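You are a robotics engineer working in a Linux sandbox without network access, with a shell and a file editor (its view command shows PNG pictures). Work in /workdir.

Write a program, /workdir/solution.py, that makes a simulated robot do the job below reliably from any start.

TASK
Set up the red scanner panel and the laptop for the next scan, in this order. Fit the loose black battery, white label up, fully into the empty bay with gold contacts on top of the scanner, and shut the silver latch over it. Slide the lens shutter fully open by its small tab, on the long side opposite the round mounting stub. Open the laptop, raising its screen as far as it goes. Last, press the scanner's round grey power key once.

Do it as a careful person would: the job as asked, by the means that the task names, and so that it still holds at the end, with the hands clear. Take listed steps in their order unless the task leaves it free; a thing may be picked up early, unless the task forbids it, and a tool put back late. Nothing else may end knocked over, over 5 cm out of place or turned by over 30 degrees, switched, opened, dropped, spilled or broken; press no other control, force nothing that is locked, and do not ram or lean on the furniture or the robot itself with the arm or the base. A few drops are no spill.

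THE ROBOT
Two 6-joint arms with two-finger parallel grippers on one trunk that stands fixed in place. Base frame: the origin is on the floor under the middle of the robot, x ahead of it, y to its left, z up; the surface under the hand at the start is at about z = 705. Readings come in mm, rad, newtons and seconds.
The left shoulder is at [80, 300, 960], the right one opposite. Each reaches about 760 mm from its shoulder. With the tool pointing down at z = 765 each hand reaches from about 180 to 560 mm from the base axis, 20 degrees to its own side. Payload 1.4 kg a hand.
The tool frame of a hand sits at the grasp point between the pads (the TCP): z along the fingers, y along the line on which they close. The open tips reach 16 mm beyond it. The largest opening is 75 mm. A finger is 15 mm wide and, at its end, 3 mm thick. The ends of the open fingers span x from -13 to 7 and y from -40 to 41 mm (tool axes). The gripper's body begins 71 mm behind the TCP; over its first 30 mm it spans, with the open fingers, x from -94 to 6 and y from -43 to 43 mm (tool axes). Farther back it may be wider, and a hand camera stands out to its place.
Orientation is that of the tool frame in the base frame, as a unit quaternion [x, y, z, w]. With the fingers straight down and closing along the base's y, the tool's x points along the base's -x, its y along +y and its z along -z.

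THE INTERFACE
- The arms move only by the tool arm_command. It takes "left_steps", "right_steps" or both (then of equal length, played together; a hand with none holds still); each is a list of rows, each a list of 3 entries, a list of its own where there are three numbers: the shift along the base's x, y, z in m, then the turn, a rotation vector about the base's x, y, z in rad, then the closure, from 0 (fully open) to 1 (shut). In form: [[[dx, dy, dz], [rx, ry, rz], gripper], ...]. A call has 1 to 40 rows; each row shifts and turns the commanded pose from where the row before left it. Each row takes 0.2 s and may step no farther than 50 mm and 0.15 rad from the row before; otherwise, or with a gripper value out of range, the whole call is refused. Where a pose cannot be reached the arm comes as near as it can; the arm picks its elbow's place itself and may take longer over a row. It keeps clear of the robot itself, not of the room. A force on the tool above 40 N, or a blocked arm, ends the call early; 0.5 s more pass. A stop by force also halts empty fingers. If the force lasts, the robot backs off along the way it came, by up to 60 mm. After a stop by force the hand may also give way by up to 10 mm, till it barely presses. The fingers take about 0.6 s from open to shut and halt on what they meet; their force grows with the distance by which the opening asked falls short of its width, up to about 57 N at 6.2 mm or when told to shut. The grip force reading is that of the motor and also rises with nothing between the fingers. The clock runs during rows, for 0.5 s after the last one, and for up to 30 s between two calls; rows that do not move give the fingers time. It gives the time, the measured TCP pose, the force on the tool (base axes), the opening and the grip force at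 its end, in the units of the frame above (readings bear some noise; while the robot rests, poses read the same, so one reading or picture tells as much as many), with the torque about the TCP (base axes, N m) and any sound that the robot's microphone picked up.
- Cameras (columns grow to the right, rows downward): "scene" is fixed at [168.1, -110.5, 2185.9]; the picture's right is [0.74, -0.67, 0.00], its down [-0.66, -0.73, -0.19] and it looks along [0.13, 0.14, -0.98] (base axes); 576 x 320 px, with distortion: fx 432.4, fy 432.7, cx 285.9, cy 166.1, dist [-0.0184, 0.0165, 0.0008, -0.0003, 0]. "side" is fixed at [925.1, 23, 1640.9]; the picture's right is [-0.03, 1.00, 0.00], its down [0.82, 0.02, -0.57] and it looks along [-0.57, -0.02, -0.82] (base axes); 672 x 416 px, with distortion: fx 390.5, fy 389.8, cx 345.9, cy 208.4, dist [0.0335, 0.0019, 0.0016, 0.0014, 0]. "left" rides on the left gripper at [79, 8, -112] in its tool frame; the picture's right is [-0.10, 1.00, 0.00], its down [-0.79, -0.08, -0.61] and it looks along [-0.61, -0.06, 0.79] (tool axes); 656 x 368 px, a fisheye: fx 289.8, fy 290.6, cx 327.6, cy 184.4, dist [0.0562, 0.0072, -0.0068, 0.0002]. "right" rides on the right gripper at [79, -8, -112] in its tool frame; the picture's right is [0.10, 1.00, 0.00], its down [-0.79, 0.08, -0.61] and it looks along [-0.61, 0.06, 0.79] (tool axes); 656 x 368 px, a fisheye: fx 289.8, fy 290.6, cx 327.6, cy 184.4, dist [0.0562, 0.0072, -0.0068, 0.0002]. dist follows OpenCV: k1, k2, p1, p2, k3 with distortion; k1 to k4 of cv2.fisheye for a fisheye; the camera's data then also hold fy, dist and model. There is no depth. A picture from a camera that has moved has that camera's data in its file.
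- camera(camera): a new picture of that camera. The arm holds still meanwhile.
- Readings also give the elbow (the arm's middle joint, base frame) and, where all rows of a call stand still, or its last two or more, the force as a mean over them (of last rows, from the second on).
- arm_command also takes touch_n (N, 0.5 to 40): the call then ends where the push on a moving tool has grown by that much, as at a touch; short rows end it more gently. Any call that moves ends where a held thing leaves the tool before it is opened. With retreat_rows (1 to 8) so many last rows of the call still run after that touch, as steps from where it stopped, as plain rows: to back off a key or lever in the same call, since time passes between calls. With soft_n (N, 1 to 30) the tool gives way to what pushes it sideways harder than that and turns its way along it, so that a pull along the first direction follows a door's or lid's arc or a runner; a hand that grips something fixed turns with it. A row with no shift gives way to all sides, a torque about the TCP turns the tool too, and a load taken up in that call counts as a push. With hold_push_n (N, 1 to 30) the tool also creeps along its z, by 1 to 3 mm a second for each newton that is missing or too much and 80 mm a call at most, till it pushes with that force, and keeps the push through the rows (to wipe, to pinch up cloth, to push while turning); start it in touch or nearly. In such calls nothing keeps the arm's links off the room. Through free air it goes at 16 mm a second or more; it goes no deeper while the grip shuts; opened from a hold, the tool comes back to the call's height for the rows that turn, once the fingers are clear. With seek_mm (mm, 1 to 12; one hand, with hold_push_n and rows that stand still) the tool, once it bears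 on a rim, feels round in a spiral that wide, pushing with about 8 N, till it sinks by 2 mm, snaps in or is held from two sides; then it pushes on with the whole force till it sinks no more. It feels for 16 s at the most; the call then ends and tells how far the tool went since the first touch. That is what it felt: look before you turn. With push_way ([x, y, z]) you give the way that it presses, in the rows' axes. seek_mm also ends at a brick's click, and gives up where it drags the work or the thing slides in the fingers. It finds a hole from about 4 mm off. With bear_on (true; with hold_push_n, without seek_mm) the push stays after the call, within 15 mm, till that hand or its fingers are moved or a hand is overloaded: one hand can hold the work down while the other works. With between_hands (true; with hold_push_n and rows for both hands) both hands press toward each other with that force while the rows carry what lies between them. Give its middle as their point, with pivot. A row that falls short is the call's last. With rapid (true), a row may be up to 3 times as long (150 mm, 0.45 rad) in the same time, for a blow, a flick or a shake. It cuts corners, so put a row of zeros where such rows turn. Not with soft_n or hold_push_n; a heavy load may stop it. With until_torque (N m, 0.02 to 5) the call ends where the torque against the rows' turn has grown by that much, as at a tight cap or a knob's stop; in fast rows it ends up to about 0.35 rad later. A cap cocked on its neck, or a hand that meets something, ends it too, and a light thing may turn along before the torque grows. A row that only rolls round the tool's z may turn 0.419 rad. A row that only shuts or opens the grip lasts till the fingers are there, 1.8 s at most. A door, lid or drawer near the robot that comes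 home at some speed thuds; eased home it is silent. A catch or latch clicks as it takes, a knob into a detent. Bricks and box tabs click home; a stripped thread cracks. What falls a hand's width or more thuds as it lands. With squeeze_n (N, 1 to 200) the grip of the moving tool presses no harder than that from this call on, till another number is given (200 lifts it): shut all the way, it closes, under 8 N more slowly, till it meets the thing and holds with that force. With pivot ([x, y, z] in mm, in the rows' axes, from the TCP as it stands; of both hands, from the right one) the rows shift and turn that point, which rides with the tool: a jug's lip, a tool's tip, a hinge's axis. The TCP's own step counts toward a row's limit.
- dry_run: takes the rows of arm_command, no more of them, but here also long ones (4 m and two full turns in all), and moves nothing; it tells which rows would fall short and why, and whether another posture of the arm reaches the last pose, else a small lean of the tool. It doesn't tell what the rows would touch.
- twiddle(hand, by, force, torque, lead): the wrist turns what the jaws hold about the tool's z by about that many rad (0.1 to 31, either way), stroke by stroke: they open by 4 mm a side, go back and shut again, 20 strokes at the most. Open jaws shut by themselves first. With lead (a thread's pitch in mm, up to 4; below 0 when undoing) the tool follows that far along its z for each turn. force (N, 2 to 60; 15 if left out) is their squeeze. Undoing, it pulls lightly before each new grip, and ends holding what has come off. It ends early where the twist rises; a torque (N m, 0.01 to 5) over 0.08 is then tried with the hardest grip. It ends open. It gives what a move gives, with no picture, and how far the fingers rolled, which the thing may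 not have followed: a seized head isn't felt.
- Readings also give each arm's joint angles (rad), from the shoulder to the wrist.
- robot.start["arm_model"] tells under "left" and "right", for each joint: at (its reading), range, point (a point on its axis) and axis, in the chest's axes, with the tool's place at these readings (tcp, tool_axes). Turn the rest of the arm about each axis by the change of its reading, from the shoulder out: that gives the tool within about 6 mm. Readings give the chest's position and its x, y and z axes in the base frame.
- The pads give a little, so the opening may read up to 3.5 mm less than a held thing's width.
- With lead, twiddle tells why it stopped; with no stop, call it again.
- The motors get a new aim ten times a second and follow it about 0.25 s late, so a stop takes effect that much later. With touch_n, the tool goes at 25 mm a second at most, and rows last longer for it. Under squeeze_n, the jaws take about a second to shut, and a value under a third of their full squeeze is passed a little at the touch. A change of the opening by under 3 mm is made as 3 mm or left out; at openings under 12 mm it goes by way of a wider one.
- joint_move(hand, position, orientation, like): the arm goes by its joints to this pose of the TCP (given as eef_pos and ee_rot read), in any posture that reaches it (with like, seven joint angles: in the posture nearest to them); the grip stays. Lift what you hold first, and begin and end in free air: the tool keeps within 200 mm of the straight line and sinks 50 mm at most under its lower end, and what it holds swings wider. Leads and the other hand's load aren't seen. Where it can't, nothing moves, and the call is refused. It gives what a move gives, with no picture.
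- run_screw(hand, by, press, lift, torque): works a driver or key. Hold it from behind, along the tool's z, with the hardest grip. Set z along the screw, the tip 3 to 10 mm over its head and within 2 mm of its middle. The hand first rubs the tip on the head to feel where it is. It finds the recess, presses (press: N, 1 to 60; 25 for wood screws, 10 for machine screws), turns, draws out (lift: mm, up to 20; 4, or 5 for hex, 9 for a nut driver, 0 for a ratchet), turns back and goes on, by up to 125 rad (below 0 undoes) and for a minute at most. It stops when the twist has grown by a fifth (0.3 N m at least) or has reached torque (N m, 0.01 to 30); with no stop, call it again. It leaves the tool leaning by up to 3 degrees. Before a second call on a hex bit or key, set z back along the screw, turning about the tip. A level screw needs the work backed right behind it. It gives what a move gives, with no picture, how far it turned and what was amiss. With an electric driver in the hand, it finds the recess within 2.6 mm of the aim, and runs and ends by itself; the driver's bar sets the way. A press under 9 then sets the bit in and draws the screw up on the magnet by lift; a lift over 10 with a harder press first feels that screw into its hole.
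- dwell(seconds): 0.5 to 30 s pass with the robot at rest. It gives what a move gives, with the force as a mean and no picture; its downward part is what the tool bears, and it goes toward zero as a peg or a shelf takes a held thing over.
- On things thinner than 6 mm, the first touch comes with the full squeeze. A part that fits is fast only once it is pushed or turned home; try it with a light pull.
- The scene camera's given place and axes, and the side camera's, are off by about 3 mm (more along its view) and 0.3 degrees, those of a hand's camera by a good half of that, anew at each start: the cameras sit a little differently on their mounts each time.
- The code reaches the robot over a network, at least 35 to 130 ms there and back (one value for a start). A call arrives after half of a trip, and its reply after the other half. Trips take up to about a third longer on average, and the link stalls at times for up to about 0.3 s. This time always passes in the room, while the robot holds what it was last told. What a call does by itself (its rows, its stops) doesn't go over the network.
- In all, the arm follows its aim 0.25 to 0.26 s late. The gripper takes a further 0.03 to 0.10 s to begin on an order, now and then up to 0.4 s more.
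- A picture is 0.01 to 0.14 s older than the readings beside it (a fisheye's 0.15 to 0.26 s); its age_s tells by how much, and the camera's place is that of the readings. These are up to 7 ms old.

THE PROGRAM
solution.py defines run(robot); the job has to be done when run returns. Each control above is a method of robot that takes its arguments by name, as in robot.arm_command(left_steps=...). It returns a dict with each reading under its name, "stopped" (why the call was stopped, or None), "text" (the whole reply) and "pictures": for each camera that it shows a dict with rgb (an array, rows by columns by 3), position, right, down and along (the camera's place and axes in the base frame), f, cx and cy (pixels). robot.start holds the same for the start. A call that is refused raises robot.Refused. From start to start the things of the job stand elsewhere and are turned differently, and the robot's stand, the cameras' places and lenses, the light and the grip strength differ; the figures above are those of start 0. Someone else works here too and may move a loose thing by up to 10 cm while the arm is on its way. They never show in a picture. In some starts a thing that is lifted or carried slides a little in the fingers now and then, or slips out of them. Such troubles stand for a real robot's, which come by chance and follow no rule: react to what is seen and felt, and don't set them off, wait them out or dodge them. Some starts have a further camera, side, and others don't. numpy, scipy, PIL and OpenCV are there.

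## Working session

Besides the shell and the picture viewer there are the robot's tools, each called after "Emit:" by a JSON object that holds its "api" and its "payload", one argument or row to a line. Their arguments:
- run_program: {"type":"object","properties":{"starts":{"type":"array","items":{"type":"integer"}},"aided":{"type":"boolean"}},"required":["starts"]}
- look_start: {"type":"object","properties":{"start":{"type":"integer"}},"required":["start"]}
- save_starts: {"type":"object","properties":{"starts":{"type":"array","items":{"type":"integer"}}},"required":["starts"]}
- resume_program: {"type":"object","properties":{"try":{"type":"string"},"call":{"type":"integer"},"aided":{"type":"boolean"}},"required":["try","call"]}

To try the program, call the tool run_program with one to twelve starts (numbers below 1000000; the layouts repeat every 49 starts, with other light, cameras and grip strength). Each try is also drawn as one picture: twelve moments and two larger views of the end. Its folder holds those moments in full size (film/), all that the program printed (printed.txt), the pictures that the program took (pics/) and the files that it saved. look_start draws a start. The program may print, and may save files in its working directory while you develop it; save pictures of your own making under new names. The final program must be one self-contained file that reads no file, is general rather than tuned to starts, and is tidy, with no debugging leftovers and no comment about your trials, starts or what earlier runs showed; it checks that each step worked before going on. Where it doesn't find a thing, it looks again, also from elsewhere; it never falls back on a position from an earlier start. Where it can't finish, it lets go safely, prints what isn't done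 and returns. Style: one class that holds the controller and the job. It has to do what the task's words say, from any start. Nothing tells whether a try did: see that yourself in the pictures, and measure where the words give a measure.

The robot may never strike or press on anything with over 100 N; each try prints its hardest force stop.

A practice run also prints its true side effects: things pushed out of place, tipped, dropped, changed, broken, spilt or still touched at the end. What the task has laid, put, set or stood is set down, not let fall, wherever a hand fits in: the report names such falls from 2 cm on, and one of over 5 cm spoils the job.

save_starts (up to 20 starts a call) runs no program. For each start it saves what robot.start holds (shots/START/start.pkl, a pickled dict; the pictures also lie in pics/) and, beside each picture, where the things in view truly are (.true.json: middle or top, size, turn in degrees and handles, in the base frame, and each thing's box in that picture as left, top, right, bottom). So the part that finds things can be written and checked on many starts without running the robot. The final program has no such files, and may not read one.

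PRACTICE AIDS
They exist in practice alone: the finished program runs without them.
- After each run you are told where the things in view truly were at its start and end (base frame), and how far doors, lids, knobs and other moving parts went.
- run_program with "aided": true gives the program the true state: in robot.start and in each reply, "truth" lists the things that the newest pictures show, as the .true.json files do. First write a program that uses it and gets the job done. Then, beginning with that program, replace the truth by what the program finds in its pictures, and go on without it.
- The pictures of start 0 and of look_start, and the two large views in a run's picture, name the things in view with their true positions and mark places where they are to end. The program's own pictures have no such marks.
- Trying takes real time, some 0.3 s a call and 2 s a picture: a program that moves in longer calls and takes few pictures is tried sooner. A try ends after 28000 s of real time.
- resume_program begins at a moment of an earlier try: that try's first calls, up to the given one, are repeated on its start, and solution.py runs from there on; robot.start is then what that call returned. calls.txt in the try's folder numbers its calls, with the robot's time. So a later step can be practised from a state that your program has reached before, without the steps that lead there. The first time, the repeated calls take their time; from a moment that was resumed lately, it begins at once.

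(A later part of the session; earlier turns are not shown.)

```bash
cd /workdir; cat src/10_geometry.py src/40_motion.py
```

```text
"""Sets up the scanner panel and the laptop: battery, latch, shutter, lid, power key.

Lengths are in mm, angles in rad, poses are 4 x 4 frames in the robot's base frame. One
Kalman filter holds the places of the things and the errors of the arms and cameras; each
picture corrects it by a fit of the things' edges. Moves are chosen from many candidates
by reach and clearance, and each step is checked in a picture before the next begins.
"""
from contextlib import contextmanager

import cv2
import numpy as np
from scipy.interpolate import interp1d
from scipy.sparse.csgraph import dijkstra
from scipy.spatial.transform import Rotation

DEG = np.pi / 180
TABLE = 705.0
SIDE = {'left': 1, 'right': -1}
OTHER = {'left': 'right', 'right': 'left'}


# ------------------------------------------------------------------------------ frames

def shift(x=0.0, y=0.0, z=0.0):
    """Frames moved by x, y and z, which may be arrays."""
    frames = np.zeros(np.broadcast(x, y, z).shape + (4, 4)) + np.eye(4)
    frames[..., 0, 3], frames[..., 1, 3], frames[..., 2, 3] = x, y, z
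    return frames


def at(points):
    """Frames moved to the points."""
    return shift(*np.moveaxis(np.asarray(points, float), -1, 0))


def turn(axis, angle):
    """Frames turned about the axis 'x', 'y' or 'z'."""
    a, b = {'x': (1, 2), 'y': (2, 0), 'z': (0, 1)}[axis]
    frames = np.zeros(np.shape(angle) + (4, 4)) + np.eye(4)
    frames[..., a, a] = frames[..., b, b] = np.cos(angle)
    frames[..., b, a] = np.sin(angle)
    frames[..., a, b] = -np.sin(angle)
    return frames


def twist(six):
    """Frames from a shift and three angles."""
    six = np.asarray(six, float)
    return at(six[..., :3]) @ turn('z', six[..., 5]) @ turn('y', six[..., 4]) @ turn('x', six[..., 3])


def inverse(frames):
    return np.linalg.inv(frames)


def carry(frames, points):
    """Points of a frame, seen from outside it."""
    points = np.asarray(points, float)
    if points.ndim == 1:
        return frames[..., :3, :3] @ points + frames[..., :3, 3]
    return points @ np.swapaxes(frames[..., :3, :3], -1, -2) + frames[..., None, :3, 3]


def rotation_between(start, end):
    """The rotation vector, in base axes, that turns one frame into another."""
    return Rotation.from_matrix(end[:3, :3] @ start[:3, :3].T).as_rotvec()


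def heading(frame):
    return np.arctan2(frame[..., 1, 0], frame[..., 0, 0])


def wrap(angle):
    return (angle + np.pi) % (2 * np.pi) - np.pi


def norm(vectors):
    return np.linalg.norm(vectors, axis=-1)


def unit(vectors):
    return vectors / (norm(vectors)[..., None] + 1e-12)


def box_distance(points, low, high):
    beyond = np.maximum(np.maximum(low - points, points - high), 0)
    return np.sqrt(np.einsum('...i,...i', beyond, beyond))


def box_rim(low, high):
    """Points round the upper rim of a box."""
    share = np.linspace(0, 1, int(max(np.subtract(high, low)) / 25) + 3)
    x, y = np.concatenate([grid(share, (0, 1)), grid((0, 1), share)], 1)
    return low + np.column_stack([x, y, np.full(len(x), 0.95)]) * np.subtract(high, low)


def grid(*axes):
    """All combinations of the axes' values, one flat array for each axis."""
    return [a.ravel() for a in np.meshgrid(*axes, indexing='ij')]


# --------------------------------------------------------------------------------- arm

LOWER = np.array([-2.583, -1.536, 0.035, -1.536, 0.035, -2.059])
UPPER = np.array([3.019, 2.059, 3.054, 1.536, 3.107, 2.059])
UPPER_ARM, FOREARM, WRIST, ELBOW_BEND = 264.0, 252.2, 73.8, 0.2403
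PARK = np.array([-0.75, -0.55, 2.0, 0.92, np.pi / 2, 0.0])
SLACK = np.array([0.2, 0.7, 0.28, 0.3, 0.3, 0.27]) * DEG    # how far friction holds a joint behind its aim
STIFFNESS = np.array([80, 80, 80, 10, 10, 10]) * 1000.0       # N mm per rad
MOST_GIVE = 110.0    # how far the aim may run ahead of a tool that pushes
JOINT_LEVER = np.array([450, 450, 350, 200, 200, 100])
TOOL = shift(44.0, 0.0, 166.3)
DOWN = turn('y', np.pi)
TIP = shift(0.0, 0.0, 16.0)
OPEN = 75.0
CAMERA = shift(79, 0, -112) @ turn('y', -0.657) @ turn('z', np.pi / 2)
# A finger's outline: height along the tool, its back edge and its thickness.
FINGER = np.array([[16, -5, 3], [6, -13, 3.5], [-12, -28, 6.5], [-31, -47, 13.5],
                   [-46, -67, 21], [-55, -93, 23], [-72, -93, 24]])


def arm_frames(hand, q):
    """The frames of shoulder, elbow, wrist, hand and tool at the joint angles q."""
    s, q = SIDE[hand], np.moveaxis(np.asarray(q, float), -1, 0)
    shoulder = shift(60, 300 * s, 960) @ turn('z', -s * q[0]) @ shift(20) @ turn('y', q[1])
    elbow = shoulder @ shift(z=UPPER_ARM) @ turn('y', q[2] - ELBOW_BEND)
    wrist = elbow @ shift(z=FOREARM) @ turn('y', q[3] + ELBOW_BEND)
    palm = wrist @ shift(z=WRIST) @ turn('x', -s * (q[4] - np.pi / 2)) @ turn('z', -s * q[5])
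    return shoulder, elbow, wrist, palm, palm @ TOOL


def forward(hand, q):
    return arm_frames(hand, q)[-1]


def backward(hand, poses):
    """The joint angles for tool poses; NaN where the arm is too short."""
    s = SIDE[hand]
    palm = shift(-60, -300 * s, -960) @ poses @ inverse(TOOL)
    swing = np.arctan2(palm[..., 1, 3], palm[..., 0, 3])
    palm = turn('z', -swing) @ palm
    pitch = np.arctan2(palm[..., 0, 2], palm[..., 2, 2]) % (2 * np.pi)
    yaw = np.arcsin(np.clip(-palm[..., 1, 2], -1, 1))
    rest = turn('x', -yaw) @ turn('y', -pitch) @ palm
    roll = np.arctan2(rest[..., 1, 0], rest[..., 0, 0])
    out = palm[..., 0, 3] - 20 - WRIST * np.sin(pitch)
    up = palm[..., 2, 3] - WRIST * np.cos(pitch)
    cosine = (out ** 2 + up ** 2 - UPPER_ARM ** 2 - FOREARM ** 2) / (2 * UPPER_ARM * FOREARM)
    bend = np.arccos(np.where(np.abs(cosine) < 1.05, np.clip(cosine, -1, 1), np.nan))
    lift = np.arctan2(out, up) - np.arctan2(FOREARM * np.sin(bend), UPPER_ARM + FOREARM * np.cos(bend))
    return np.stack([-s * swing, lift, bend + ELBOW_BEND, pitch - lift - bend - ELBOW_BEND,
                     np.pi / 2 - s * yaw, -s * roll], -1)


def tip_slopes(hand, q):
    """How far the fingertips move for each joint's turn, in mm per rad."""
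    tips = carry(forward(hand, q[..., None, :] + 1e-4 * np.eye(7, 6)), TIP[:3, 3])
    return (tips[..., :6, :] - tips[..., 6:, :]) / 1e-4


def softness(hand, q, ways):
    """How far the fingertips give under a force in the ways, in mm per N."""
    return (tip_slopes(hand, q) @ ways[..., None])[..., 0] ** 2 @ (1 / STIFFNESS)


def spaced(hand, corners, pace):
    """Joint angles along the corners, so far apart that the tool steps by pace mm at most."""
    corners = np.vstack([corners[0], np.clip(corners[1:], LOWER + 0.01, UPPER - 0.01)])
    corners[:, 2] = np.maximum(corners[:, 2], ELBOW_BEND + 0.06)
    fine = np.vstack([np.linspace(a, b, 12, endpoint=False) for a, b in zip(corners, corners[1:])] + [corners[-1]])
    poses = forward(hand, fine)
    angles = Rotation.from_matrix(poses[1:, :3, :3] @ poses[:-1, :3, :3].transpose(0, 2, 1)).magnitude()
    effort = np.maximum(norm(np.diff(poses[:, :3, 3], axis=0)) / pace, angles / min(0.12, pace / 150))
    effort = np.concatenate([[0], np.cumsum(effort + 1e-9)])
    return interp1d(effort, fine, axis=0)(np.linspace(0, effort[-1], int(np.ceil(effort[-1])) + 1))


def finger_balls(width):
    """Balls (x, y, z, radius) in the tool frame that fill both fingers, those of the tips first."""
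    balls = []
    for z in (14.5, 9, 2, -6, -14, -24, -36, -50, -62):
        back, thick = (np.interp(-z, -FINGER[:, 0], FINGER[:, k]) for k in (1, 2))
        r = thick / 2
        for x in np.linspace(6.5 - r, back + r, 3 if z > 0 else 5):
            balls += [[x, side * (width / 2 + r), z, r] for side in (1, -1)]
    return np.array(balls)


TIP_BALLS = finger_balls(0)[:18]
# The gripper's body, its motor and, last, the camera on its stalk.
HAND_BALLS = np.array([[x, y, -86, 15] for x in (-79, -56, -32, -9) for y in (-28, 0, 28)]
                      + [[-44, 0, -122, 36], [-44, 0, -166, 38], [20, 0, -132, 12], [50, 0, -128, 12],
                         [86, 0, -120, 22]], float)


# Balls (x, y, z, radius) in the upper arm, the cranked forearm and the wrist, whose motor stands out.
LINK_BALLS = [np.array(balls, float) for balls in (
    [[0, 0, 90, 38], [0, 0, 150, 38], [0, 0, 210, 42], [0, 0, 264, 50]],
    [[-60, 0, 20, 38], [-44, 0, 80, 36], [-30, 0, 135, 36], [-15, 0, 195, 36], [0, 0, 252, 40]],
    [[0, 0, 37, 34], [-52, 0, 68, 37], [-78, 0, 68, 38]])]
LINK_RADII = np.vstack(LINK_BALLS)[:, 3]


def link_centres(frames):
    return np.concatenate([carry(frame, balls[:, :3]) for frame, balls in zip(frames, LINK_BALLS)], -2)


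def leaning(leans, spin_step=15):
    """Tool orientations that lean from straight down by the given degrees."""
    rows = [(lean, way, spin) for lean in leans for way in range(0, 360, 20 if lean else 360)
            for spin in range(0, 360, spin_step)]
    lean, way, spin = np.array(rows).T * DEG
    return turn('z', way) @ turn('y', -lean) @ turn('z', spin) @ DOWN


def angle_between(a, b):
    return np.arccos(np.clip((unit(a) * unit(b)).sum(-1), -1, 1))


def tip_lead(turns, ways):
    """How far the shut fingers reach beyond the middle of their tips, by orientation and way."""
    return (carry(turns, TIP_BALLS[:, :3] - TIP[:3, 3]) @ np.transpose(ways) + TIP_BALLS[:, 3:]).max(-2)


def touching(points, ways, turns):
    """Poses of the shut hand, by orientation and point, whose tips bear on each point in its way."""
    return at(points - tip_lead(turns, ways)[..., None] * ways) @ turns[:, None] @ inverse(TIP)


def pinching(frame, pitches, depth):
    """Tool poses that close along the frame's y from above, with the tips depth below its origin."""
    flip, pitch = grid((0, np.pi), np.array(pitches) * DEG)
    height = 16 * np.cos(pitch) + np.where(pitch > 0, 6.5, -5) * np.sin(pitch) - depth
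    return frame @ shift(z=height) @ turn('z', flip) @ turn('y', -pitch) @ DOWN


# ------------------------------------------------------------------------------ things

# Each part is a box (part, frame that it rides on, low corner, high corner).
PARTS = [
    ('table', 'room', (-2000, -2000, 0), (2000, 2000, TABLE)),
    ('trunk', 'room', (-78, -430, 800), (163, 430, 862)),
    ('trunk', 'room', (-70, -30, 862), (-10, 30, 1400)),
    ('trunk', 'room', (20, 260, 862), (110, 340, 990)),
    ('trunk', 'room', (20, -340, 862), (110, -260, 990)),
    ('scanner', 'scanner', (-22, -160, 0), (123, 160, 71)),
    ('strip', 'scanner', (-68, -157, 0), (-22, 157, 69)),
    ('rim', 'scanner', (-68, 58, 60), (-22, 150, 75.5)),
    ('stub', 'scanner', (-121, -28, 7), (-68, 28, 63)),
    ('post', 'scanner', (-49, 48, 69), (-40, 57, 106)),
    ('bar', 'latch', (-6, -5.5, 99.5), (54, 5.5, 103.5)),
    ('fin', 'latch', (24, -3, 103), (54, 3, 117)),
    ('tab', 'shutter', (123, 7, 22), (140, 15, 52)),
    ('battery', 'battery', (-19, -42, 0), (19, 42, 30)),
    ('base', 'laptop', (-204, -284, 0), (204, 6, 35)),
    ('plug', 'laptop', (-275, -220, 0), (-204, -185, 35)),
    ('lid', 'lid', (-204, -270, -3.5), (204, -7, 8.5)),
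]
BAY = shift(-44.6, 104.3, 69.0)
LATCH_PIVOT = shift(-44.6, 52.6)
POWER_KEY = np.array([-39.6, -122.0, 71.0])
DISPLAY = np.column_stack(grid(np.linspace(-54, -32, 6), np.linspace(-42, 32, 12), [71]))
LATCH_SHUT = 90 * DEG
SHUTTER_TRAVEL = 34.0
HINGE = shift(z=40.0)
RED_TOP = 71.0
LID_STOP = 130 * DEG
LOOKOUTS = np.array([[x, y, TABLE + 30] for x in (300, 540) for y in (0, 280, -280)])
RIDERS = {'scanner': ('scanner', 'latch', 'shutter'), 'laptop': ('laptop', 'lid'), 'battery': ('battery',)}
MIDDLE = {'scanner': shift(0, 0), 'laptop': shift(-30, -138)}
# The middle of a thing's friction on the table, how widely that friction is spread, and its force.
FOOTING = {'scanner': (shift(25, 0), 122, 15), 'laptop': (shift(0, -130), 180, 21)}


def battery_grasps():
    """Tool poses in the battery's frame, with the fingertips clear of the bay's rim, and how awkward each is."""
    poses = np.concatenate([pinching(shift(0, along, 30) @ turn('z', np.pi / 2), range(-30, 41, 10), 18)
                            for along in (-20, -10, 0, 10, 20)])
    pitch = np.arcsin(-poses[:, 2, 0])
    return poses, 8 * np.abs(pitch + 10 * DEG) + 25 * np.maximum(pitch - 25 * DEG, 0) + 0.25 * np.abs(poses[:, 1, 3])


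GRASPS, GRASP_COST = battery_grasps()
GAPE = 52.0    # the opening round the battery


def is_up(battery):
    """Whether a pose of the battery is on top of the scanner rather than on the table."""
    return battery[..., 2, 3] > TABLE + 40


def hover_height(battery):
    """How far above its grasp the fingers are clear of the battery and of a scanner beside it."""
    return 50 if is_up(battery) else 75


def lid_moment(angle):
    """What it takes to raise the lid against its friction and its weight, in N mm."""
    return np.maximum(1400 + 1250 * np.cos(angle), 900)


def lid_ways(angles):
    """The ways to push the lid: square to it, but flatter while it is low, as the arms are soft upward."""
    return turn('x', -np.maximum(angles, 0.7 * angles + 27 * DEG))[:, :3, 2]


def slid(name, point, direction, steps):
    """A thing's poses, seen from the first, as the point is slid 10 mm at a time, and the force that this takes."""
    centre, radius, friction = FOOTING[name]
    way = turn('z', direction)[:3, 0]
    lever = np.cross(point - centre[:3, 3], way)[2] / radius
    advance = 10 / (1 + lever ** 2)
    half = turn('z', advance * lever / radius / 2)
    step = centre @ half @ at(advance * way) @ half @ inverse(centre)
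    return np.array([np.linalg.matrix_power(step, k) for k in range(steps + 1)]), friction / np.hypot(1, lever)


def overhang(start, ends):
    """How much farther out to the side the scanner comes, where the table may end."""
    corners = np.column_stack(grid((-68, 123), (-160, 160), [0]))
    return np.maximum(np.abs(carry(ends, corners)[..., 1]).max(-1) - np.abs(carry(start, corners)[:, 1]).max(), 0)


def displacement(name, start, ends):
    """How far a thing is out of place, as a share of 50 mm or of 30 degrees."""
    change = inverse(start @ MIDDLE[name]) @ ends @ MIDDLE[name]
    return ((norm(change[..., :2, 3]) / 50) ** 4 + (heading(change) / (30 * DEG)) ** 4) ** 0.25

    # ----------------------------------------------------------------------- planning

    def clearance(self, hand, q, width, touch=(), moved=None):
        """The least gap between the arm at the joint angles q and all else; its tips may meet the parts in touch."""
        frames = {**self.frames(), **(moved or {})}
        arm, fingers, tips = arm_frames(hand, q), finger_balls(width), len(TIP_BALLS)
        if self.holder == hand and 'battery' not in (moved or {}):
            load = carry(inverse(frames[hand]) @ frames.pop('battery'),
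                         np.column_stack(grid((-12, 12), np.linspace(-35, 35, 6), (7, 23))))
            fingers, tips = np.vstack([np.column_stack([load, np.full(len(load), 7)]), fingers]), tips + len(load)
        balls, links = np.vstack([fingers + [0, 0, 0, 1], HAND_BALLS + [0, 0, 0, 5]]), link_centres(arm)
        centres = np.concatenate([carry(arm[-1], balls[:, :3]), links[..., 2:, :]], -2)
        radii = np.concatenate([balls[:, 3], LINK_RADII[2:] + 8])
        gap = (norm(centres[..., len(balls) - 1, None, :] - links[..., :9, :]) - LINK_RADII[:9]).min(-1) - 12
        for part, name, low, high in PARTS:
            if name in frames:
                first = tips if part in touch else 0
                distance = box_distance(carry(inverse(frames[name]), centres[..., first:, :]), low, high)
                spare = 8 * (name in RIDERS['laptop'] and not {'lid', 'base'} & set(touch))
                gap = np.minimum(gap, (distance - radii[first:]).min(-1) - spare)
        other = arm_frames(OTHER[hand], PARK if moved is not None else self.joints(OTHER[hand]))
        for centre, radius in [*zip(link_centres(other), LINK_RADII)][1::2] + [(carry(other[-1], [-10, 0, -75]), 105)]:
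            gap = np.minimum(gap, norm(centres[..., len(fingers):, :] - centre).min(-1) - 45 - radius)
        return gap

    def room_around(self, name, places):
        """The least gap between a thing, at each of the places, and all other things."""
        frames, riders = self.frames(), self.riders(name)
        rims = [carry(inverse(frames[name]) @ frames[frame], box_rim(low, high))
                for _, frame, low, high in PARTS if frame in riders]
        points = carry(places, np.vstack(rims))
        return np.min([box_distance(carry(inverse(frames[frame]), points), low, high).min(-1)
                       for part, frame, low, high in PARTS
                       if frame in frames and frame not in riders and part != 'table'], 0)

    def joint_room(self, hand, q):
        """How far the joints are from their ends and the elbow from full stretch."""
        read = q - self.state[SLOT[hand]]
        room = np.minimum(np.minimum(read, q) - LOWER, UPPER - np.maximum(read, q))
        room[..., 2] = np.minimum(room[..., 2], 0.6 * (read[..., 2] - ELBOW_BEND - 0.2))
        return np.nan_to_num(room.min(-1), nan=-1)

    def rate(self, hand, paths, width, touch=(), moved=None, margin=0.0, loads=None):
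        """A score for each path of tool poses, the other arm parked; -inf if it fails.

        It counts the joints' room, the clearance and how far the arm gives under the loads on its way.
        """
        q = backward(hand, paths)
        room, score = self.joint_room(hand, q).min(-1), np.full(len(paths), -np.inf)
        rows, give = np.flatnonzero(room > 0.05), np.zeros(len(paths))
        if loads is not None:
            loads = np.broadcast_to(loads, q.shape[:2] + (3,))[rows]
            give[rows] = (softness(hand, q[rows], unit(loads)) * norm(loads)).max(-1)
            rows = rows[give[rows] < MOST_GIVE - 30]
        for part in np.array_split(rows, len(rows) // 300 + 1) if len(rows) else ():
            gap = self.clearance(hand, q[part], width, touch, moved or {}).min(-1) - margin
            score[part] = np.where(gap > 0, 30 * np.minimum(room[part], 0.3) + np.minimum(gap, 12), -np.inf)
        return score - give / 6

    def best_path(self, paths, cost, width, hands=SIDE, **limits):
        """The hand and the index of the best of the paths, or (None, None)."""
        scores = {hand: self.rate(hand, paths, width, **limits) - cost for hand in hands}
        hand = max(scores, key=lambda h: scores[h].max() + 2 * self.is_out(h))
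        return (hand, int(scores[hand].argmax())) if np.isfinite(scores[hand].max()) else (None, None)

    def is_out(self, hand):
        return np.abs(self.read_joints(hand) - PARK).max() > 0.2

    def route(self, hand, goal):
        """Joint angles that lead clear of everything from the arm's present ones to the goal."""
        ends, width = np.array([self.joints(hand), goal]), self.width(hand)
        poses, gaps = forward(hand, ends), self.clearance(hand, ends, width)
        nodes = [ends, [PARK]] + [backward(hand, shift(z=up) @ poses @ shift(z=-back))
                                  for up, back in zip(*grid((0, 35, 80, 150), (0, 50, 120))) if up or back]
        blend = self.random.uniform(0, 1, (60, 1))
        nodes.append(ends[0] * blend + ends[1] * (1 - blend) + self.random.normal(-0.1, 0.4, (60, 6)))
        nodes = np.vstack(nodes)
        usable = self.joint_room(hand, nodes) > 0.03
        usable[usable] = self.clearance(hand, nodes[usable], width) > 10
        nodes = np.vstack([ends, nodes[2:][usable[2:]]])
        length = norm((nodes[:, None] - nodes) * JOINT_LEVER) + 10
        proven = set()
        while True:
            before = dijkstra(length, indices=1, return_predecessors=True)[1]
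            if before[0] < 0:
                return None
            chain = [0]
            while chain[-1] != 1:
                chain.append(before[chain[-1]])
            for a, b in set(zip(chain, chain[1:])) - proven:
                q = np.linspace(nodes[a], nodes[b], int(length[a, b] / 12) + 3)
                away = norm(forward(hand, q)[:, None, :3, 3] - poses[:, :3, 3])
                wanted = np.minimum(np.minimum(gaps - 2.5 + 0.2 * np.maximum(away - 25, 0), 18).min(1), 18)
                if (self.clearance(hand, q, width) < wanted).any():
                    length[a, b] = length[b, a] = 0
                    break
                proven.add((a, b))
            else:
                return nodes[chain[1:]]

    # ------------------------------------------------------------------------- moving

    def play(self, hand, path, pace=40.0, still=1, **options):
        """Commands the arm through the joint angles, pace mm a row; False if it was stopped or fell short."""
        q = spaced(hand, np.vstack([self.aim[hand], path]), pace)
        q = np.vstack([q] + [q[-1]] * still)
        poses = forward(hand, q)
        rows = [[((b - a)[:3, 3] / 1000).tolist(), rotation_between(a, b).tolist(), self.closure[hand]]
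                for a, b in zip(poses, poses[1:])]
        for first in range(0, len(rows), 40):
            self.take_readings(self.robot.arm_command(**{hand + '_steps': rows[first:first + 40]}, **options))
            for aim in q[first + 1:first + 41]:
                self.trail[hand] = np.clip(self.trail[hand] + aim - self.aim[hand], -SLACK, SLACK)
                self.aim[hand] = aim
            short = self.readings['stopped'] or 'out of reach' in self.readings['text']
            if short:
                self.aim[hand], self.trail[hand] = self.read_joints(hand), np.zeros(6)
            if self.holder == hand and self.width(hand) < 25:
                self.place('battery', self.frame('battery'), [30] * 3 + [0.5] * 3)
                self.battery_known = False
                raise RuntimeError('the battery slipped out of the fingers')
            if short:
                return False
        return True

    def grip(self, hand, width, **options):
        """Opens or shuts the fingers to the width."""
        self.closure[hand] = float(np.clip(1 - width / OPEN, 0, 1))
        self.play(hand, [self.aim[hand]], still=3, **options)

    def wanted_joints(self, hand, poses):
        """The joint readings at which the tool is truly at the poses."""
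        q = backward(hand, poses) - self.arm_error(hand)
        if np.isnan(q).any():
            raise RuntimeError('a pose is out of reach')
        return q

    def aims(self, hand, poses, start=None, ahead=0.0):
        """The aims that take the tool along straight lines through the poses.

        The aim moves on by as much as the tool has to from where it is (or from start), and by the joint
        angles ahead, so sag and pressure are kept; a joint that turns back is first led through its slack.
        """
        corners, path = [self.tool(hand) if start is None else start, *poses], []
        for a, b in zip(corners, corners[1:]):
            for share in np.linspace(0, 1, int(norm((b - a)[:3, 3]) / 15) + 2)[1:]:
                path.append(a + (b - a) * share)
                path[-1][:3, :3] = Rotation.from_rotvec(share * rotation_between(a, b)).as_matrix() @ a[:3, :3]
        aims, trail = [self.aim[hand]], self.trail[hand]
        for step in np.diff(self.wanted_joints(hand, np.array([corners[0], *path])), axis=0) + ahead / len(path):
            slack = np.clip(trail + 3 * step, -SLACK, SLACK) - trail
            aims, trail = aims + [aims[-1] + slack, aims[-1] + slack + step], trail + slack
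        return aims[1:]

    def move(self, hand, *poses, pace=20.0, **options):
        return self.play(hand, self.aims(hand, poses), pace, **options)

    def give(self, hand, force):
        """By how much the joints give under a force at the fingertips."""
        return tip_slopes(hand, self.joints(hand)) @ force / STIFFNESS

    def push(self, hand, poses, ways, limit, load=0.0, beyond=0, level=False):
        """Takes the tool along the poses, and beyond, against a load in the given ways of limit newtons at most.

        The aim runs ahead by what the joints give under the load. That is raised till the thing moves, and
        the steps grow while it does. With level, the tips are also held to the height of their path.
        """
        lengths = np.concatenate([[0], np.cumsum(norm(np.diff((poses @ TIP)[:, :3, 3], axis=0)))])
        course = interp1d(lengths, np.hstack([backward(hand, poses), ways]), axis=0, fill_value='extrapolate')
        fine = course(np.arange(lengths[-1] + beyond))
        poses, ways, last = forward(hand, fine[:, :6]), fine[:, 6:], len(fine) - 1
        self.move(hand, poses[0], pace=8)
        start, ahead, reached, step, weight, stops, stuck = self.tool(hand), np.zeros(6), 0, 3, 0.0, 0, True
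        soft = softness(hand, self.joints(hand), ways[0])
        for _ in range(60):
            goal, give = min(reached + step, last), self.give(hand, load * ways[reached] - weight * UP)
            pace = max(8, 2.5 * soft) if stuck else 8 if load < 11 else 3
            moved = self.play(hand, self.aims(hand, [poses[goal]], start, give - ahead), pace)
            start, ahead, before = poses[goal], give, reached
            errors = ((self.tool(hand) - poses) @ TIP)[:, :3, 3]
            reached, blocked = norm(errors).argmin(), 'blocked' in str(self.readings['stopped'])
            soft, soft_up = softness(hand, self.joints(hand), np.array([ways[reached], UP]))
            most, stuck, stops = min(limit, MOST_GIVE / soft), reached - before < 2, stops + (not moved)
            self.note('push %d/%d of %d %.1f N soft %.1f w %.1f' % (reached, goal, last, load, soft, weight), False, hand, poses[reached])
            if reached >= last - 1 or (moved or blocked) and stuck and load > most - 0.5 or stops > 4:
                return
            if moved:
                load = np.clip(load + min((goal - reached) / soft + 1.5 * stuck, 5, 25 / soft), 0, most)
                step = np.clip(min(2 * (reached - before), last - 10 - reached), 3, 14)
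                weight = np.clip(weight + 0.6 * level * errors[reached, 2] / soft_up, -5, 5)
            else:
                start, ahead, step, stuck = self.tool(hand), np.zeros(6), 3, True
                load = min(load + 2, most) if blocked else 0.8 * load

    def relax(self, hand):
        """Takes the pressure off: the aim goes to where the arm is."""
        self.play(hand, [self.read_joints(hand)], 15, still=0)
        self.trail[hand] = np.zeros(6)

    def miss(self, hand, pose):
        """How far the tool's tip and its turn, taken at 60 mm, are from the pose."""
        tool = self.tool(hand)
        return max(norm(((tool - pose) @ TIP)[:3, 3]), 60 * norm(rotation_between(tool, pose)))

    def settle(self, hand, pose, within=1.0, tries=4, pace=15.0):
        """Moves the tool through free air to the pose, and again while it misses that."""
        for _ in range(tries):
            missed = self.miss(hand, pose)
            if missed > within:
                self.move(hand, pose, pace=pace)
                if self.miss(hand, pose) > max(12, 0.5 * missed):
                    raise RuntimeError(f'the {hand} hand has met something')

    def travel(self, hand, goal, width=None):
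        """Takes the hand through free air to a pose or to joint angles; the other hand makes room first."""
        if np.ndim(goal) == 2:
            self.park(OTHER[hand])
            goal = backward(hand, goal)
        if width is not None and width < self.width(hand) - 3:
            self.grip(hand, width)
        for _ in range(3):
            route = self.route(hand, goal)
            if route is not None and self.play(hand, route - self.arm_error(hand), 40):
                if self.holder != hand:
                    self.aim[hand] = self.read_joints(hand) + self.trail[hand]
                if width is not None and width > self.width(hand) + 3:
                    self.grip(hand, width)
                return
        raise RuntimeError(f'the {hand} arm finds no free way')

    def park(self, hand):
        if self.is_out(hand):
            self.travel(hand, PARK + self.arm_error(hand))
```

```bash
cd /workdir; cat src/50_find.py src/60_battery.py
```

```text
    # ------------------------------------------------------------------ finding things

    def detect(self, view, name, centre=(650, 150), radius=560, floor=TABLE, least=16):
        """Searches a picture for a thing that stands on the floor height within radius of centre."""
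        marks, step, yaws, spread, count, enough = {
            'scanner': (SCANNER_MARKS, 10, range(0, 360, 6), [8, 8, 1, 0, 0, 0.06], 4, 2.15),
            'laptop': (laptop_marks(self.value('lid')), 12, range(0, 360, 6), [15, 15, 1, 0, 0, 0.08], 1, 2.1),
            'battery': (BATTERY_MARKS, 3.5, range(0, 180, 10), [3, 3, 0.5, 0.005, 0.005, 0.1], 4, 2.45)}[name]
        yaws = np.array(yaws) * DEG
        if name != 'battery' and name in self.anchor:
            yaws = yaws[np.abs(wrap(yaws - heading(self.frame(name)))) < 60 * DEG]
        before, results = (self.state.copy(), self.spread.copy(), dict(self.anchor), self.holder), []
        for score, pose in self.search(view, marks, centre, radius, step, yaws, floor, count):
            self.place(name, pose, spread)
            self.forget_camera_link(view, name)
            share, found, state, new_spread = self.match(view, name)
            if found >= least and score + 2 * share > enough:
                results.append((score + 2 * share, (state, new_spread, dict(self.anchor), self.holder)))
            self.state, self.spread = before[0].copy(), before[1].copy()
        self.state, self.spread, self.anchor, self.holder = max(results, key=lambda r: r[0])[1] if results else before
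        return bool(results)

    def forget_camera_link(self, view, name):
        """A thing that a camera has just found shares that camera's error: move the two together."""
        slot = SLOT[name]
        values, axes = np.linalg.eigh(self.spread)
        root = axes * np.sqrt(np.maximum(values, 0))
        camera, thing = self.camera_frame(view), self.frame(name)
        moved = inverse(thing) @ self.camera_frame(view, self.state + 1e-3 * root.T) @ inverse(camera) @ thing / 1e-3
        ray = carry(inverse(thing), camera[:3, 3])
        root[slot][:2] += (moved[:, :2, 3] - moved[:, 2:3, 3] * ray[:2] / ray[2]).T
        root[slot][5] += moved[:, 1, 0]
        self.spread = root @ root.T

    def inspect(self, points, towards=UP, distances=(230, 270), hands=SIDE, shun=None):
        """A picture of the points by a hand camera, taken from about the direction towards."""
        points = np.atleast_2d(points)
        middle, turns = points.mean(0), leaning((0, 20, 40, 60, 80), 30)
        poses = np.concatenate([at(middle) @ turns @ at(-carry(CAMERA, distance * unit(np.array([0, -0.3, 1]))))
                                for distance in distances])
        eyes = carry(poses, CAMERA[:3, 3])
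        right, down, _ = np.moveaxis(unit(carry(inverse(poses @ CAMERA), points)), -1, 0)
        shown = ((np.abs(right) < 0.8) & (np.abs(down) < 0.52) & (down < np.maximum(np.abs(right) - 0.25, 0))
                 & self.in_sight(eyes[:, None], points, self.frames()))
        cost = 25 * angle_between(eyes - middle, towards) + norm(eyes - middle) / 30 - 40 * shown.mean(1)
        if shun is not None:
            cost += 20 * np.exp(-norm(eyes - shun) / 60)
        best = (-np.inf, None, None)
        for hand in hands:
            way = np.nan_to_num(norm((backward(hand, poses) - self.joints(hand)) * JOINT_LEVER))
            score = self.rate(hand, poses[:, None], self.width(hand), margin=25) - cost - way / 80
            score += 6 * self.is_out(hand)
            if score.max() > best[0]:
                best = score.max(), hand, poses[score.argmax()]
        if best[1] is None:
            raise RuntimeError('no hand can get a view')
        self.travel(*best[1:])
        return self.look(best[1])

    def survey(self):
        """Takes the hands up and out of the way, and finds the scanner and the laptop."""
        for hand in filter(self.is_out, SIDE):
            self.move(hand, shift(z=max(995 - self.tool(hand)[2, 3], 5)) @ self.tool(hand), pace=40, still=0)
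            self.play(hand, [PARK])
        for name in [name for name in ('scanner', 'laptop') if not self.see_fixed(name)]:
            if not any(self.detect(self.inspect(point, distances=(400, 450)), name, point[:2], 400) for point in LOOKOUTS):
                raise RuntimeError(f'the {name} is not to be seen')
        return True

    def see_fixed(self, name):
        """Corrects the place of the scanner or the laptop by the fixed cameras, or else searches their pictures."""
        views = [self.look(camera) for camera in self.fixed_cameras]
        if name in self.anchor and sum(self.correct(view, name, share=0.72, least=18) for view in views):
            return True
        around = (self.frame(name)[:2, 3], 200) if name in self.anchor else ()
        return any(self.detect(view, name, *around) for view in views)

    def calibrate(self, hand):
        """Learns an arm's errors from a picture of the scanner before that arm first goes near anything."""
        if hand not in self.calibrated:
            corners = np.column_stack(grid((-45, 110), (-130, 0, 130), [75]))
            next(self.scanner_views(corners, distances=(255, 295), hands=[hand], least=35))
            self.calibrated.add(hand)

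    def scanner_views(self, points, towards=UP, distances=(190, 230), hands=SIDE, least=20):
        """Pictures of points of the scanner, each from a new place, that have corrected the scanner's place."""
        eye = None
        for _ in range(4):
            scanner = self.frame('scanner')
            view = self.inspect(carry(scanner, points), scanner[:3, :3] @ towards, distances, hands, eye)
            eye = self.camera_frame(view)[:3, 3]
            if (self.correct(view, 'scanner', share=0.68, least=least)
                    or self.detect(view, 'scanner', scanner[:2, 3], 160, least=45)):
                yield view
            else:
                self.see_fixed('scanner')
        raise RuntimeError('the scanner is not where it was seen')

    def check_scanner(self, hand):
        """Corrects the scanner's place by a hand that is about to touch it; ends the move if it is not there."""
        view = self.look(hand)
        if (not self.correct(view, 'scanner', share=0.62, least=18)
                and len(self.visible_edges(view, EDGES['scanner'], self.state)[0]) > 35):
            self.calibrated.discard(hand)
            raise RuntimeError('the scanner is not where it was seen')
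        return view

    # ------------------------------------------------------------------------ battery

    def see_battery(self, view, near, radius=140):
        """Finds the battery, label up, near a point, and reads which way round it lies."""
        floors = (TABLE + RED_TOP, TABLE) if near[2] > TABLE + 55 else (TABLE, TABLE + RED_TOP)
        self.battery_known = any(self.detect(view, 'battery', near[:2], radius, floor) for floor in floors)
        if not self.battery_known:
            return False
        pose, to_camera = self.frame('battery'), inverse(self.camera_frame(view))
        lines = [project(view, carry(to_camera @ pose, np.column_stack(grid(xs, np.linspace(-28, 28, 57), [30]))))
                 for xs in (np.linspace(-9, -2, 8), np.linspace(2, 9, 8))]
        upper, lower = (sample(view['planes'][LIGHT], pixels).mean() for pixels in lines)
        if upper > lower:
            self.anchor['battery'] = self.anchor['battery'] @ turn('z', np.pi)
            signs = np.ones(len(self.state))
            signs[SLOT['battery']] = -1, -1, 1, -1, -1, 1
            self.state, self.spread = self.state * signs, self.spread * np.outer(signs, signs)
        return True

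    def battery_places(self):
        """Where to look for the battery: where it was, where a fixed camera shows its like, and then all over."""
        if 'battery' in self.anchor:
            yield carry(self.frame('battery'), [0, 0, 32])
        for hand in SIDE:
            self.park(hand)
        for view in [self.look(camera) for camera in self.fixed_cameras]:
            if self.detect(view, 'battery', (350, 50), 450):
                yield carry(self.frame('battery'), [0, 0, 32])
        yield carry(self.frame('scanner'), [20, 0, 100])
        yield from LOOKOUTS

    def find_battery(self):
        eye = None
        for point in self.battery_places():
            view = self.inspect(point, distances=(215, 255) if eye is None else (255, 320), shun=eye)
            self.correct(view, 'scanner')
            if self.see_battery(view, point, 140 if eye is None else 200):
                return
            eye = self.camera_frame(view)[:3, 3]
        raise RuntimeError('the battery is not to be seen')

    def stops(self):
        """Free places for the battery on top of the scanner, and on its own spot, turned."""
        x, y, yaw = grid((25, 45, 70), (-100, -30, 105), np.arange(0, 360, 45) * DEG)
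        stops = np.concatenate([self.frame('scanner') @ shift(x, y, RED_TOP) @ turn('z', yaw),
                                self.frame('battery') @ turn('z', np.arange(45, 360, 45) * DEG)])
        return stops[self.room_around('battery', stops) > 14]

    def plan_stow(self):
        """The hand, the grasp and the goal of a carry that lays the battery on top of the scanner."""
        stops = self.stops()
        stops = stops[is_up(stops)]
        carries = np.minimum(self.grasp_scores([self.frame('battery')]), self.grasp_scores(stops)) - self.grasp_cost
        goal, hand, grasp = np.unravel_index(carries.argmax(), carries.shape)
        return (list(SIDE)[hand], grasp, stops[goal]) if np.isfinite(carries.max()) else None

    def plan_carry(self):
        """The hand, the grasp and the goal of the next carry: the bay (None), or a stop for a better grasp."""
        places = np.array([self.frame('battery'), self.frame('scanner') @ BAY])
        scores = self.grasp_scores(places)
        if not np.isfinite(scores.max((1, 2))).all():
            return None
        if (scores.min(0) - self.grasp_cost).max() < 6:
            stops = self.stops()
            places, scores = np.concatenate([places, stops]), np.concatenate([scores, self.grasp_scores(stops)])
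        carries = np.minimum(scores[:, None], scores) - self.grasp_cost
        ease = carries.max((2, 3))
        worth = ease[:, 1].copy()
        for _ in range(2):
            worth = np.maximum(worth, np.minimum(ease + 8, worth).max(1) - 7)
        choices = np.minimum(ease[0] + 8, worth) - 7
        choices[:2] = -np.inf, ease[0, 1]
        goal = int(choices.argmax())
        if not np.isfinite(choices[goal]):
            return None
        hand, grasp = np.unravel_index(carries[0, goal].argmax(), carries.shape[2:])
        return list(SIDE)[hand], grasp, None if goal == 1 else places[goal]

    def grasp_scores(self, places):
        """The scores of all grasps of the battery, by place, hand and grasp."""
        scores = []
        for pose in places:
            paths = shift(z=np.linspace(0, hover_height(pose), 3)) @ (pose @ GRASPS)[:, None]
            touch = ('battery', 'rim', 'strip', 'scanner') if is_up(pose) else ('battery',)
            scores.append([self.rate(hand, paths, GAPE, touch, {'battery': pose}, 1.0) for hand in SIDE])
        return np.array(scores)

    def pick(self, hand, index):
        """Takes the battery with one of the grasps; False if it is not seen where the plan took it to be."""
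        self.calibrate(hand)
        planned, grasp = self.frame('battery'), GRASPS[index]
        heights = hover_height(planned), 24, 0
        self.travel(hand, shift(z=heights[0]) @ planned @ grasp, GAPE)
        for above, below in zip(heights, heights[1:]):
            view = self.look(hand)
            self.correct(view, 'scanner')
            self.doubt('battery', [2, 2, 0, 0, 0, 0.03])
            if not self.correct(view, 'battery', share=0.85, least=24):
                self.see_battery(view, planned[:3, 3])
            change = inverse(planned) @ self.frame('battery')
            if not self.battery_known or norm(change[:2, 3]) > 15 or abs(heading(change)) > 10 * DEG:
                self.grasp_cost[norm(GRASPS[:, :3, 2] - grasp[:3, 2]) < 0.01] += 3 * (not self.battery_known)
                self.move(hand, shift(z=heights[0] - above + 10) @ self.tool(hand))
                return False
            pose = self.frame('battery') @ grasp
            self.settle(hand, shift(z=above) @ pose, 2.5, 2)
            self.settle(hand, shift(z=below) @ pose, 1.5, 3)
        self.grip(hand, 0)
        if not 33 < self.width(hand) < 42:
            self.battery_known = False
            raise RuntimeError('the fingers missed the battery')
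        held = inverse(self.tool(hand) @ inverse(grasp)) @ self.frame('battery')
        self.place('battery', self.tool(hand) @ inverse(grasp) @ shift(0, *held[1:3, 3]), [1, 2, 2, 0.03, 0.01, 0.01], hand)
        self.move(hand, shift(z=35) @ pose)
        self.see_held(hand)
        return True

    def see_held(self, hand):
        """Measures how the battery sits in the fingers, where it may have slid, and where the scanner is."""
        view = self.look(hand)
        self.doubt('battery', [0.1, 0.4, 0.4, 0.008, 0.002, 0.002])
        if not self.correct(view, 'battery', share=0.8):
            self.doubt('battery', [0.3, 5, 5, 0.15, 0.01, 0.01])
            self.correct(view, 'battery', share=0.7)
        self.correct(view, 'scanner')

    def holding_at(self, hand, pose):
        """The tool pose that puts the held battery at the pose."""
        return pose @ inverse(self.frame('battery')) @ self.tool(hand)

    def let_go(self, hand):
        """Opens the fingers round the battery, which stands on something, and draws them out."""
        self.holder, pose = 'room', self.frame('battery')
        self.place('battery', pose, [2, 2, 2, 0.04, 0.04, 0.04])
        self.relax(hand)
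        self.grip(hand, GAPE)
        self.move(hand, shift(z=45) @ self.tool(hand))

    def set_down(self, hand, pose):
        """Sets the held battery down at the pose."""
        offset = inverse(self.frame('scanner')) @ pose
        self.travel(hand, self.holding_at(hand, shift(z=35) @ pose))
        self.see_held(hand)
        pose = self.frame('scanner') @ offset if is_up(pose) else pose
        self.settle(hand, self.holding_at(hand, shift(z=35) @ pose), 2, 1)
        self.move(hand, self.holding_at(hand, shift(z=-12) @ pose), pace=8)
        self.let_go(hand)

    def put_aside(self, hand):
        """Sets the held battery down on the nearest free place on the scanner or the table."""
        here, scanner = self.frame('battery'), self.frame('scanner')
        x, y, z = grid(np.arange(-240, 241, 30), np.arange(-240, 241, 30), (0, RED_TOP))
        spots = scanner @ shift(x, y, z) @ turn('z', heading(here) - heading(scanner))
        spots = spots[((z == 0) | (np.abs(x - 48) < 30) & (np.abs(y) < 115)) & (self.room_around('battery', spots) > 12)]
        paths = shift(z=np.array([35, 0])) @ self.holding_at(hand, spots)[:, None]
        index = self.best_path(paths, norm((spots - here)[:, :3, 3]) / 10, GAPE, [hand], touch=('scanner', 'table'))[1]
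        if index is None:
            raise RuntimeError('there is no place to set the battery down')
        self.set_down(hand, spots[index])

    def in_bay(self):
        """How far the battery is from its seat: sideways, upward and by its tilt."""
        seat = inverse(self.frame('scanner') @ BAY) @ self.frame('battery')
        return norm(seat[:2, 3]), seat[2, 3], angle_between(seat[:3, 2], UP)

    def is_seated(self):
        return np.less(self.in_bay(), (3, 2.5, 3 * DEG)).all()

    def insert(self, hand):
        """Dips a corner of the held battery into the bay, slides it to the walls, levels it and presses it home."""
        def tool(side, inward, height, tilted):
            corner = np.array([19 * side, -31, 0])
            tilt = turn('x', 4 * DEG * tilted) @ turn('y', 7 * DEG * side * tilted)
            pose = at(corner + [-side * inward, inward, height]) @ tilt @ at(-corner)
            return self.holding_at(hand, self.frame('scanner') @ BAY @ pose)

        self.travel(hand, shift(z=45) @ tool(1, 5, 0, 0))
        self.see_held(hand)
        paths = np.array([[tool(side, 4, 12, 1), tool(side, 0, 5, 1)] for side in (1, -1)])
        side = (1, -1)[self.rate(hand, paths, self.width(hand), ('rim', 'strip', 'post', 'bar')).argmax()]
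        for _ in range(4):
            self.settle(hand, tool(side, 4, 15, 1), 2, 2)
            self.see_held(hand)
            self.settle(hand, tool(side, 4, 11, 1), 1.5, 3)
            self.note('hover', False)
            self.heard, sag = '', self.aim[hand] - self.read_joints(hand)
            self.move(hand, tool(side, 4, 3, 1), pace=6)
            self.note('down', False)
            self.move(hand, tool(side, -8, 2, 1), tool(side, -6, -2, 0), tool(side, 0, -8, 0), pace=6)
            self.note('in', False)
            for force in (8, 8):
                if 'snap' not in self.heard and self.in_bay()[1] < 5:
                    self.play(hand, [self.aim[hand] + self.give(hand, -force * UP)], 8)
            self.relax(hand)
            self.doubt('scanner', NUDGED)
            self.see_held(hand)
            self.note('end', False)
            if 'snap' in self.heard or self.is_seated():
                self.let_go(hand)
                return
            self.play(hand, [self.read_joints(hand) + sag], 10, still=0)
            self.move(hand, shift(z=12) @ self.tool(hand), pace=8)
        raise RuntimeError('the battery does not go into the bay')

    def next_carry(self):
        """Plans a carry. A scanner that lies too far off is slid nearer first, with the battery on top of it."""
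        if not self.plan_carry():
            if is_up(self.frame('battery')):
                self.place('battery', self.frame('battery'), [2, 2, 1, 0.01, 0.01, 0.04], 'scanner')
            elif self.plan_stow():
                return self.plan_stow()
            self.bring_within_reach('scanner', self.plan_key, self.plan_shutter, self.plan_carry)
        return self.plan_carry()

    def fit_battery(self):
        for _ in range(10):
            if not self.battery_known:
                self.find_battery()
            hand, grasp, goal = self.next_carry()
            if not self.pick(hand, grasp):
                continue
            if goal is not None:
                self.set_down(hand, goal)
                continue
            self.insert(hand)
            self.correct(self.look(hand), 'scanner', 'battery')
            self.note('left', False)
            if self.is_seated():
                self.place('battery', self.frame('scanner') @ BAY, [0.5] * 3 + [0.005] * 3, 'scanner')
                return True
        return False
```

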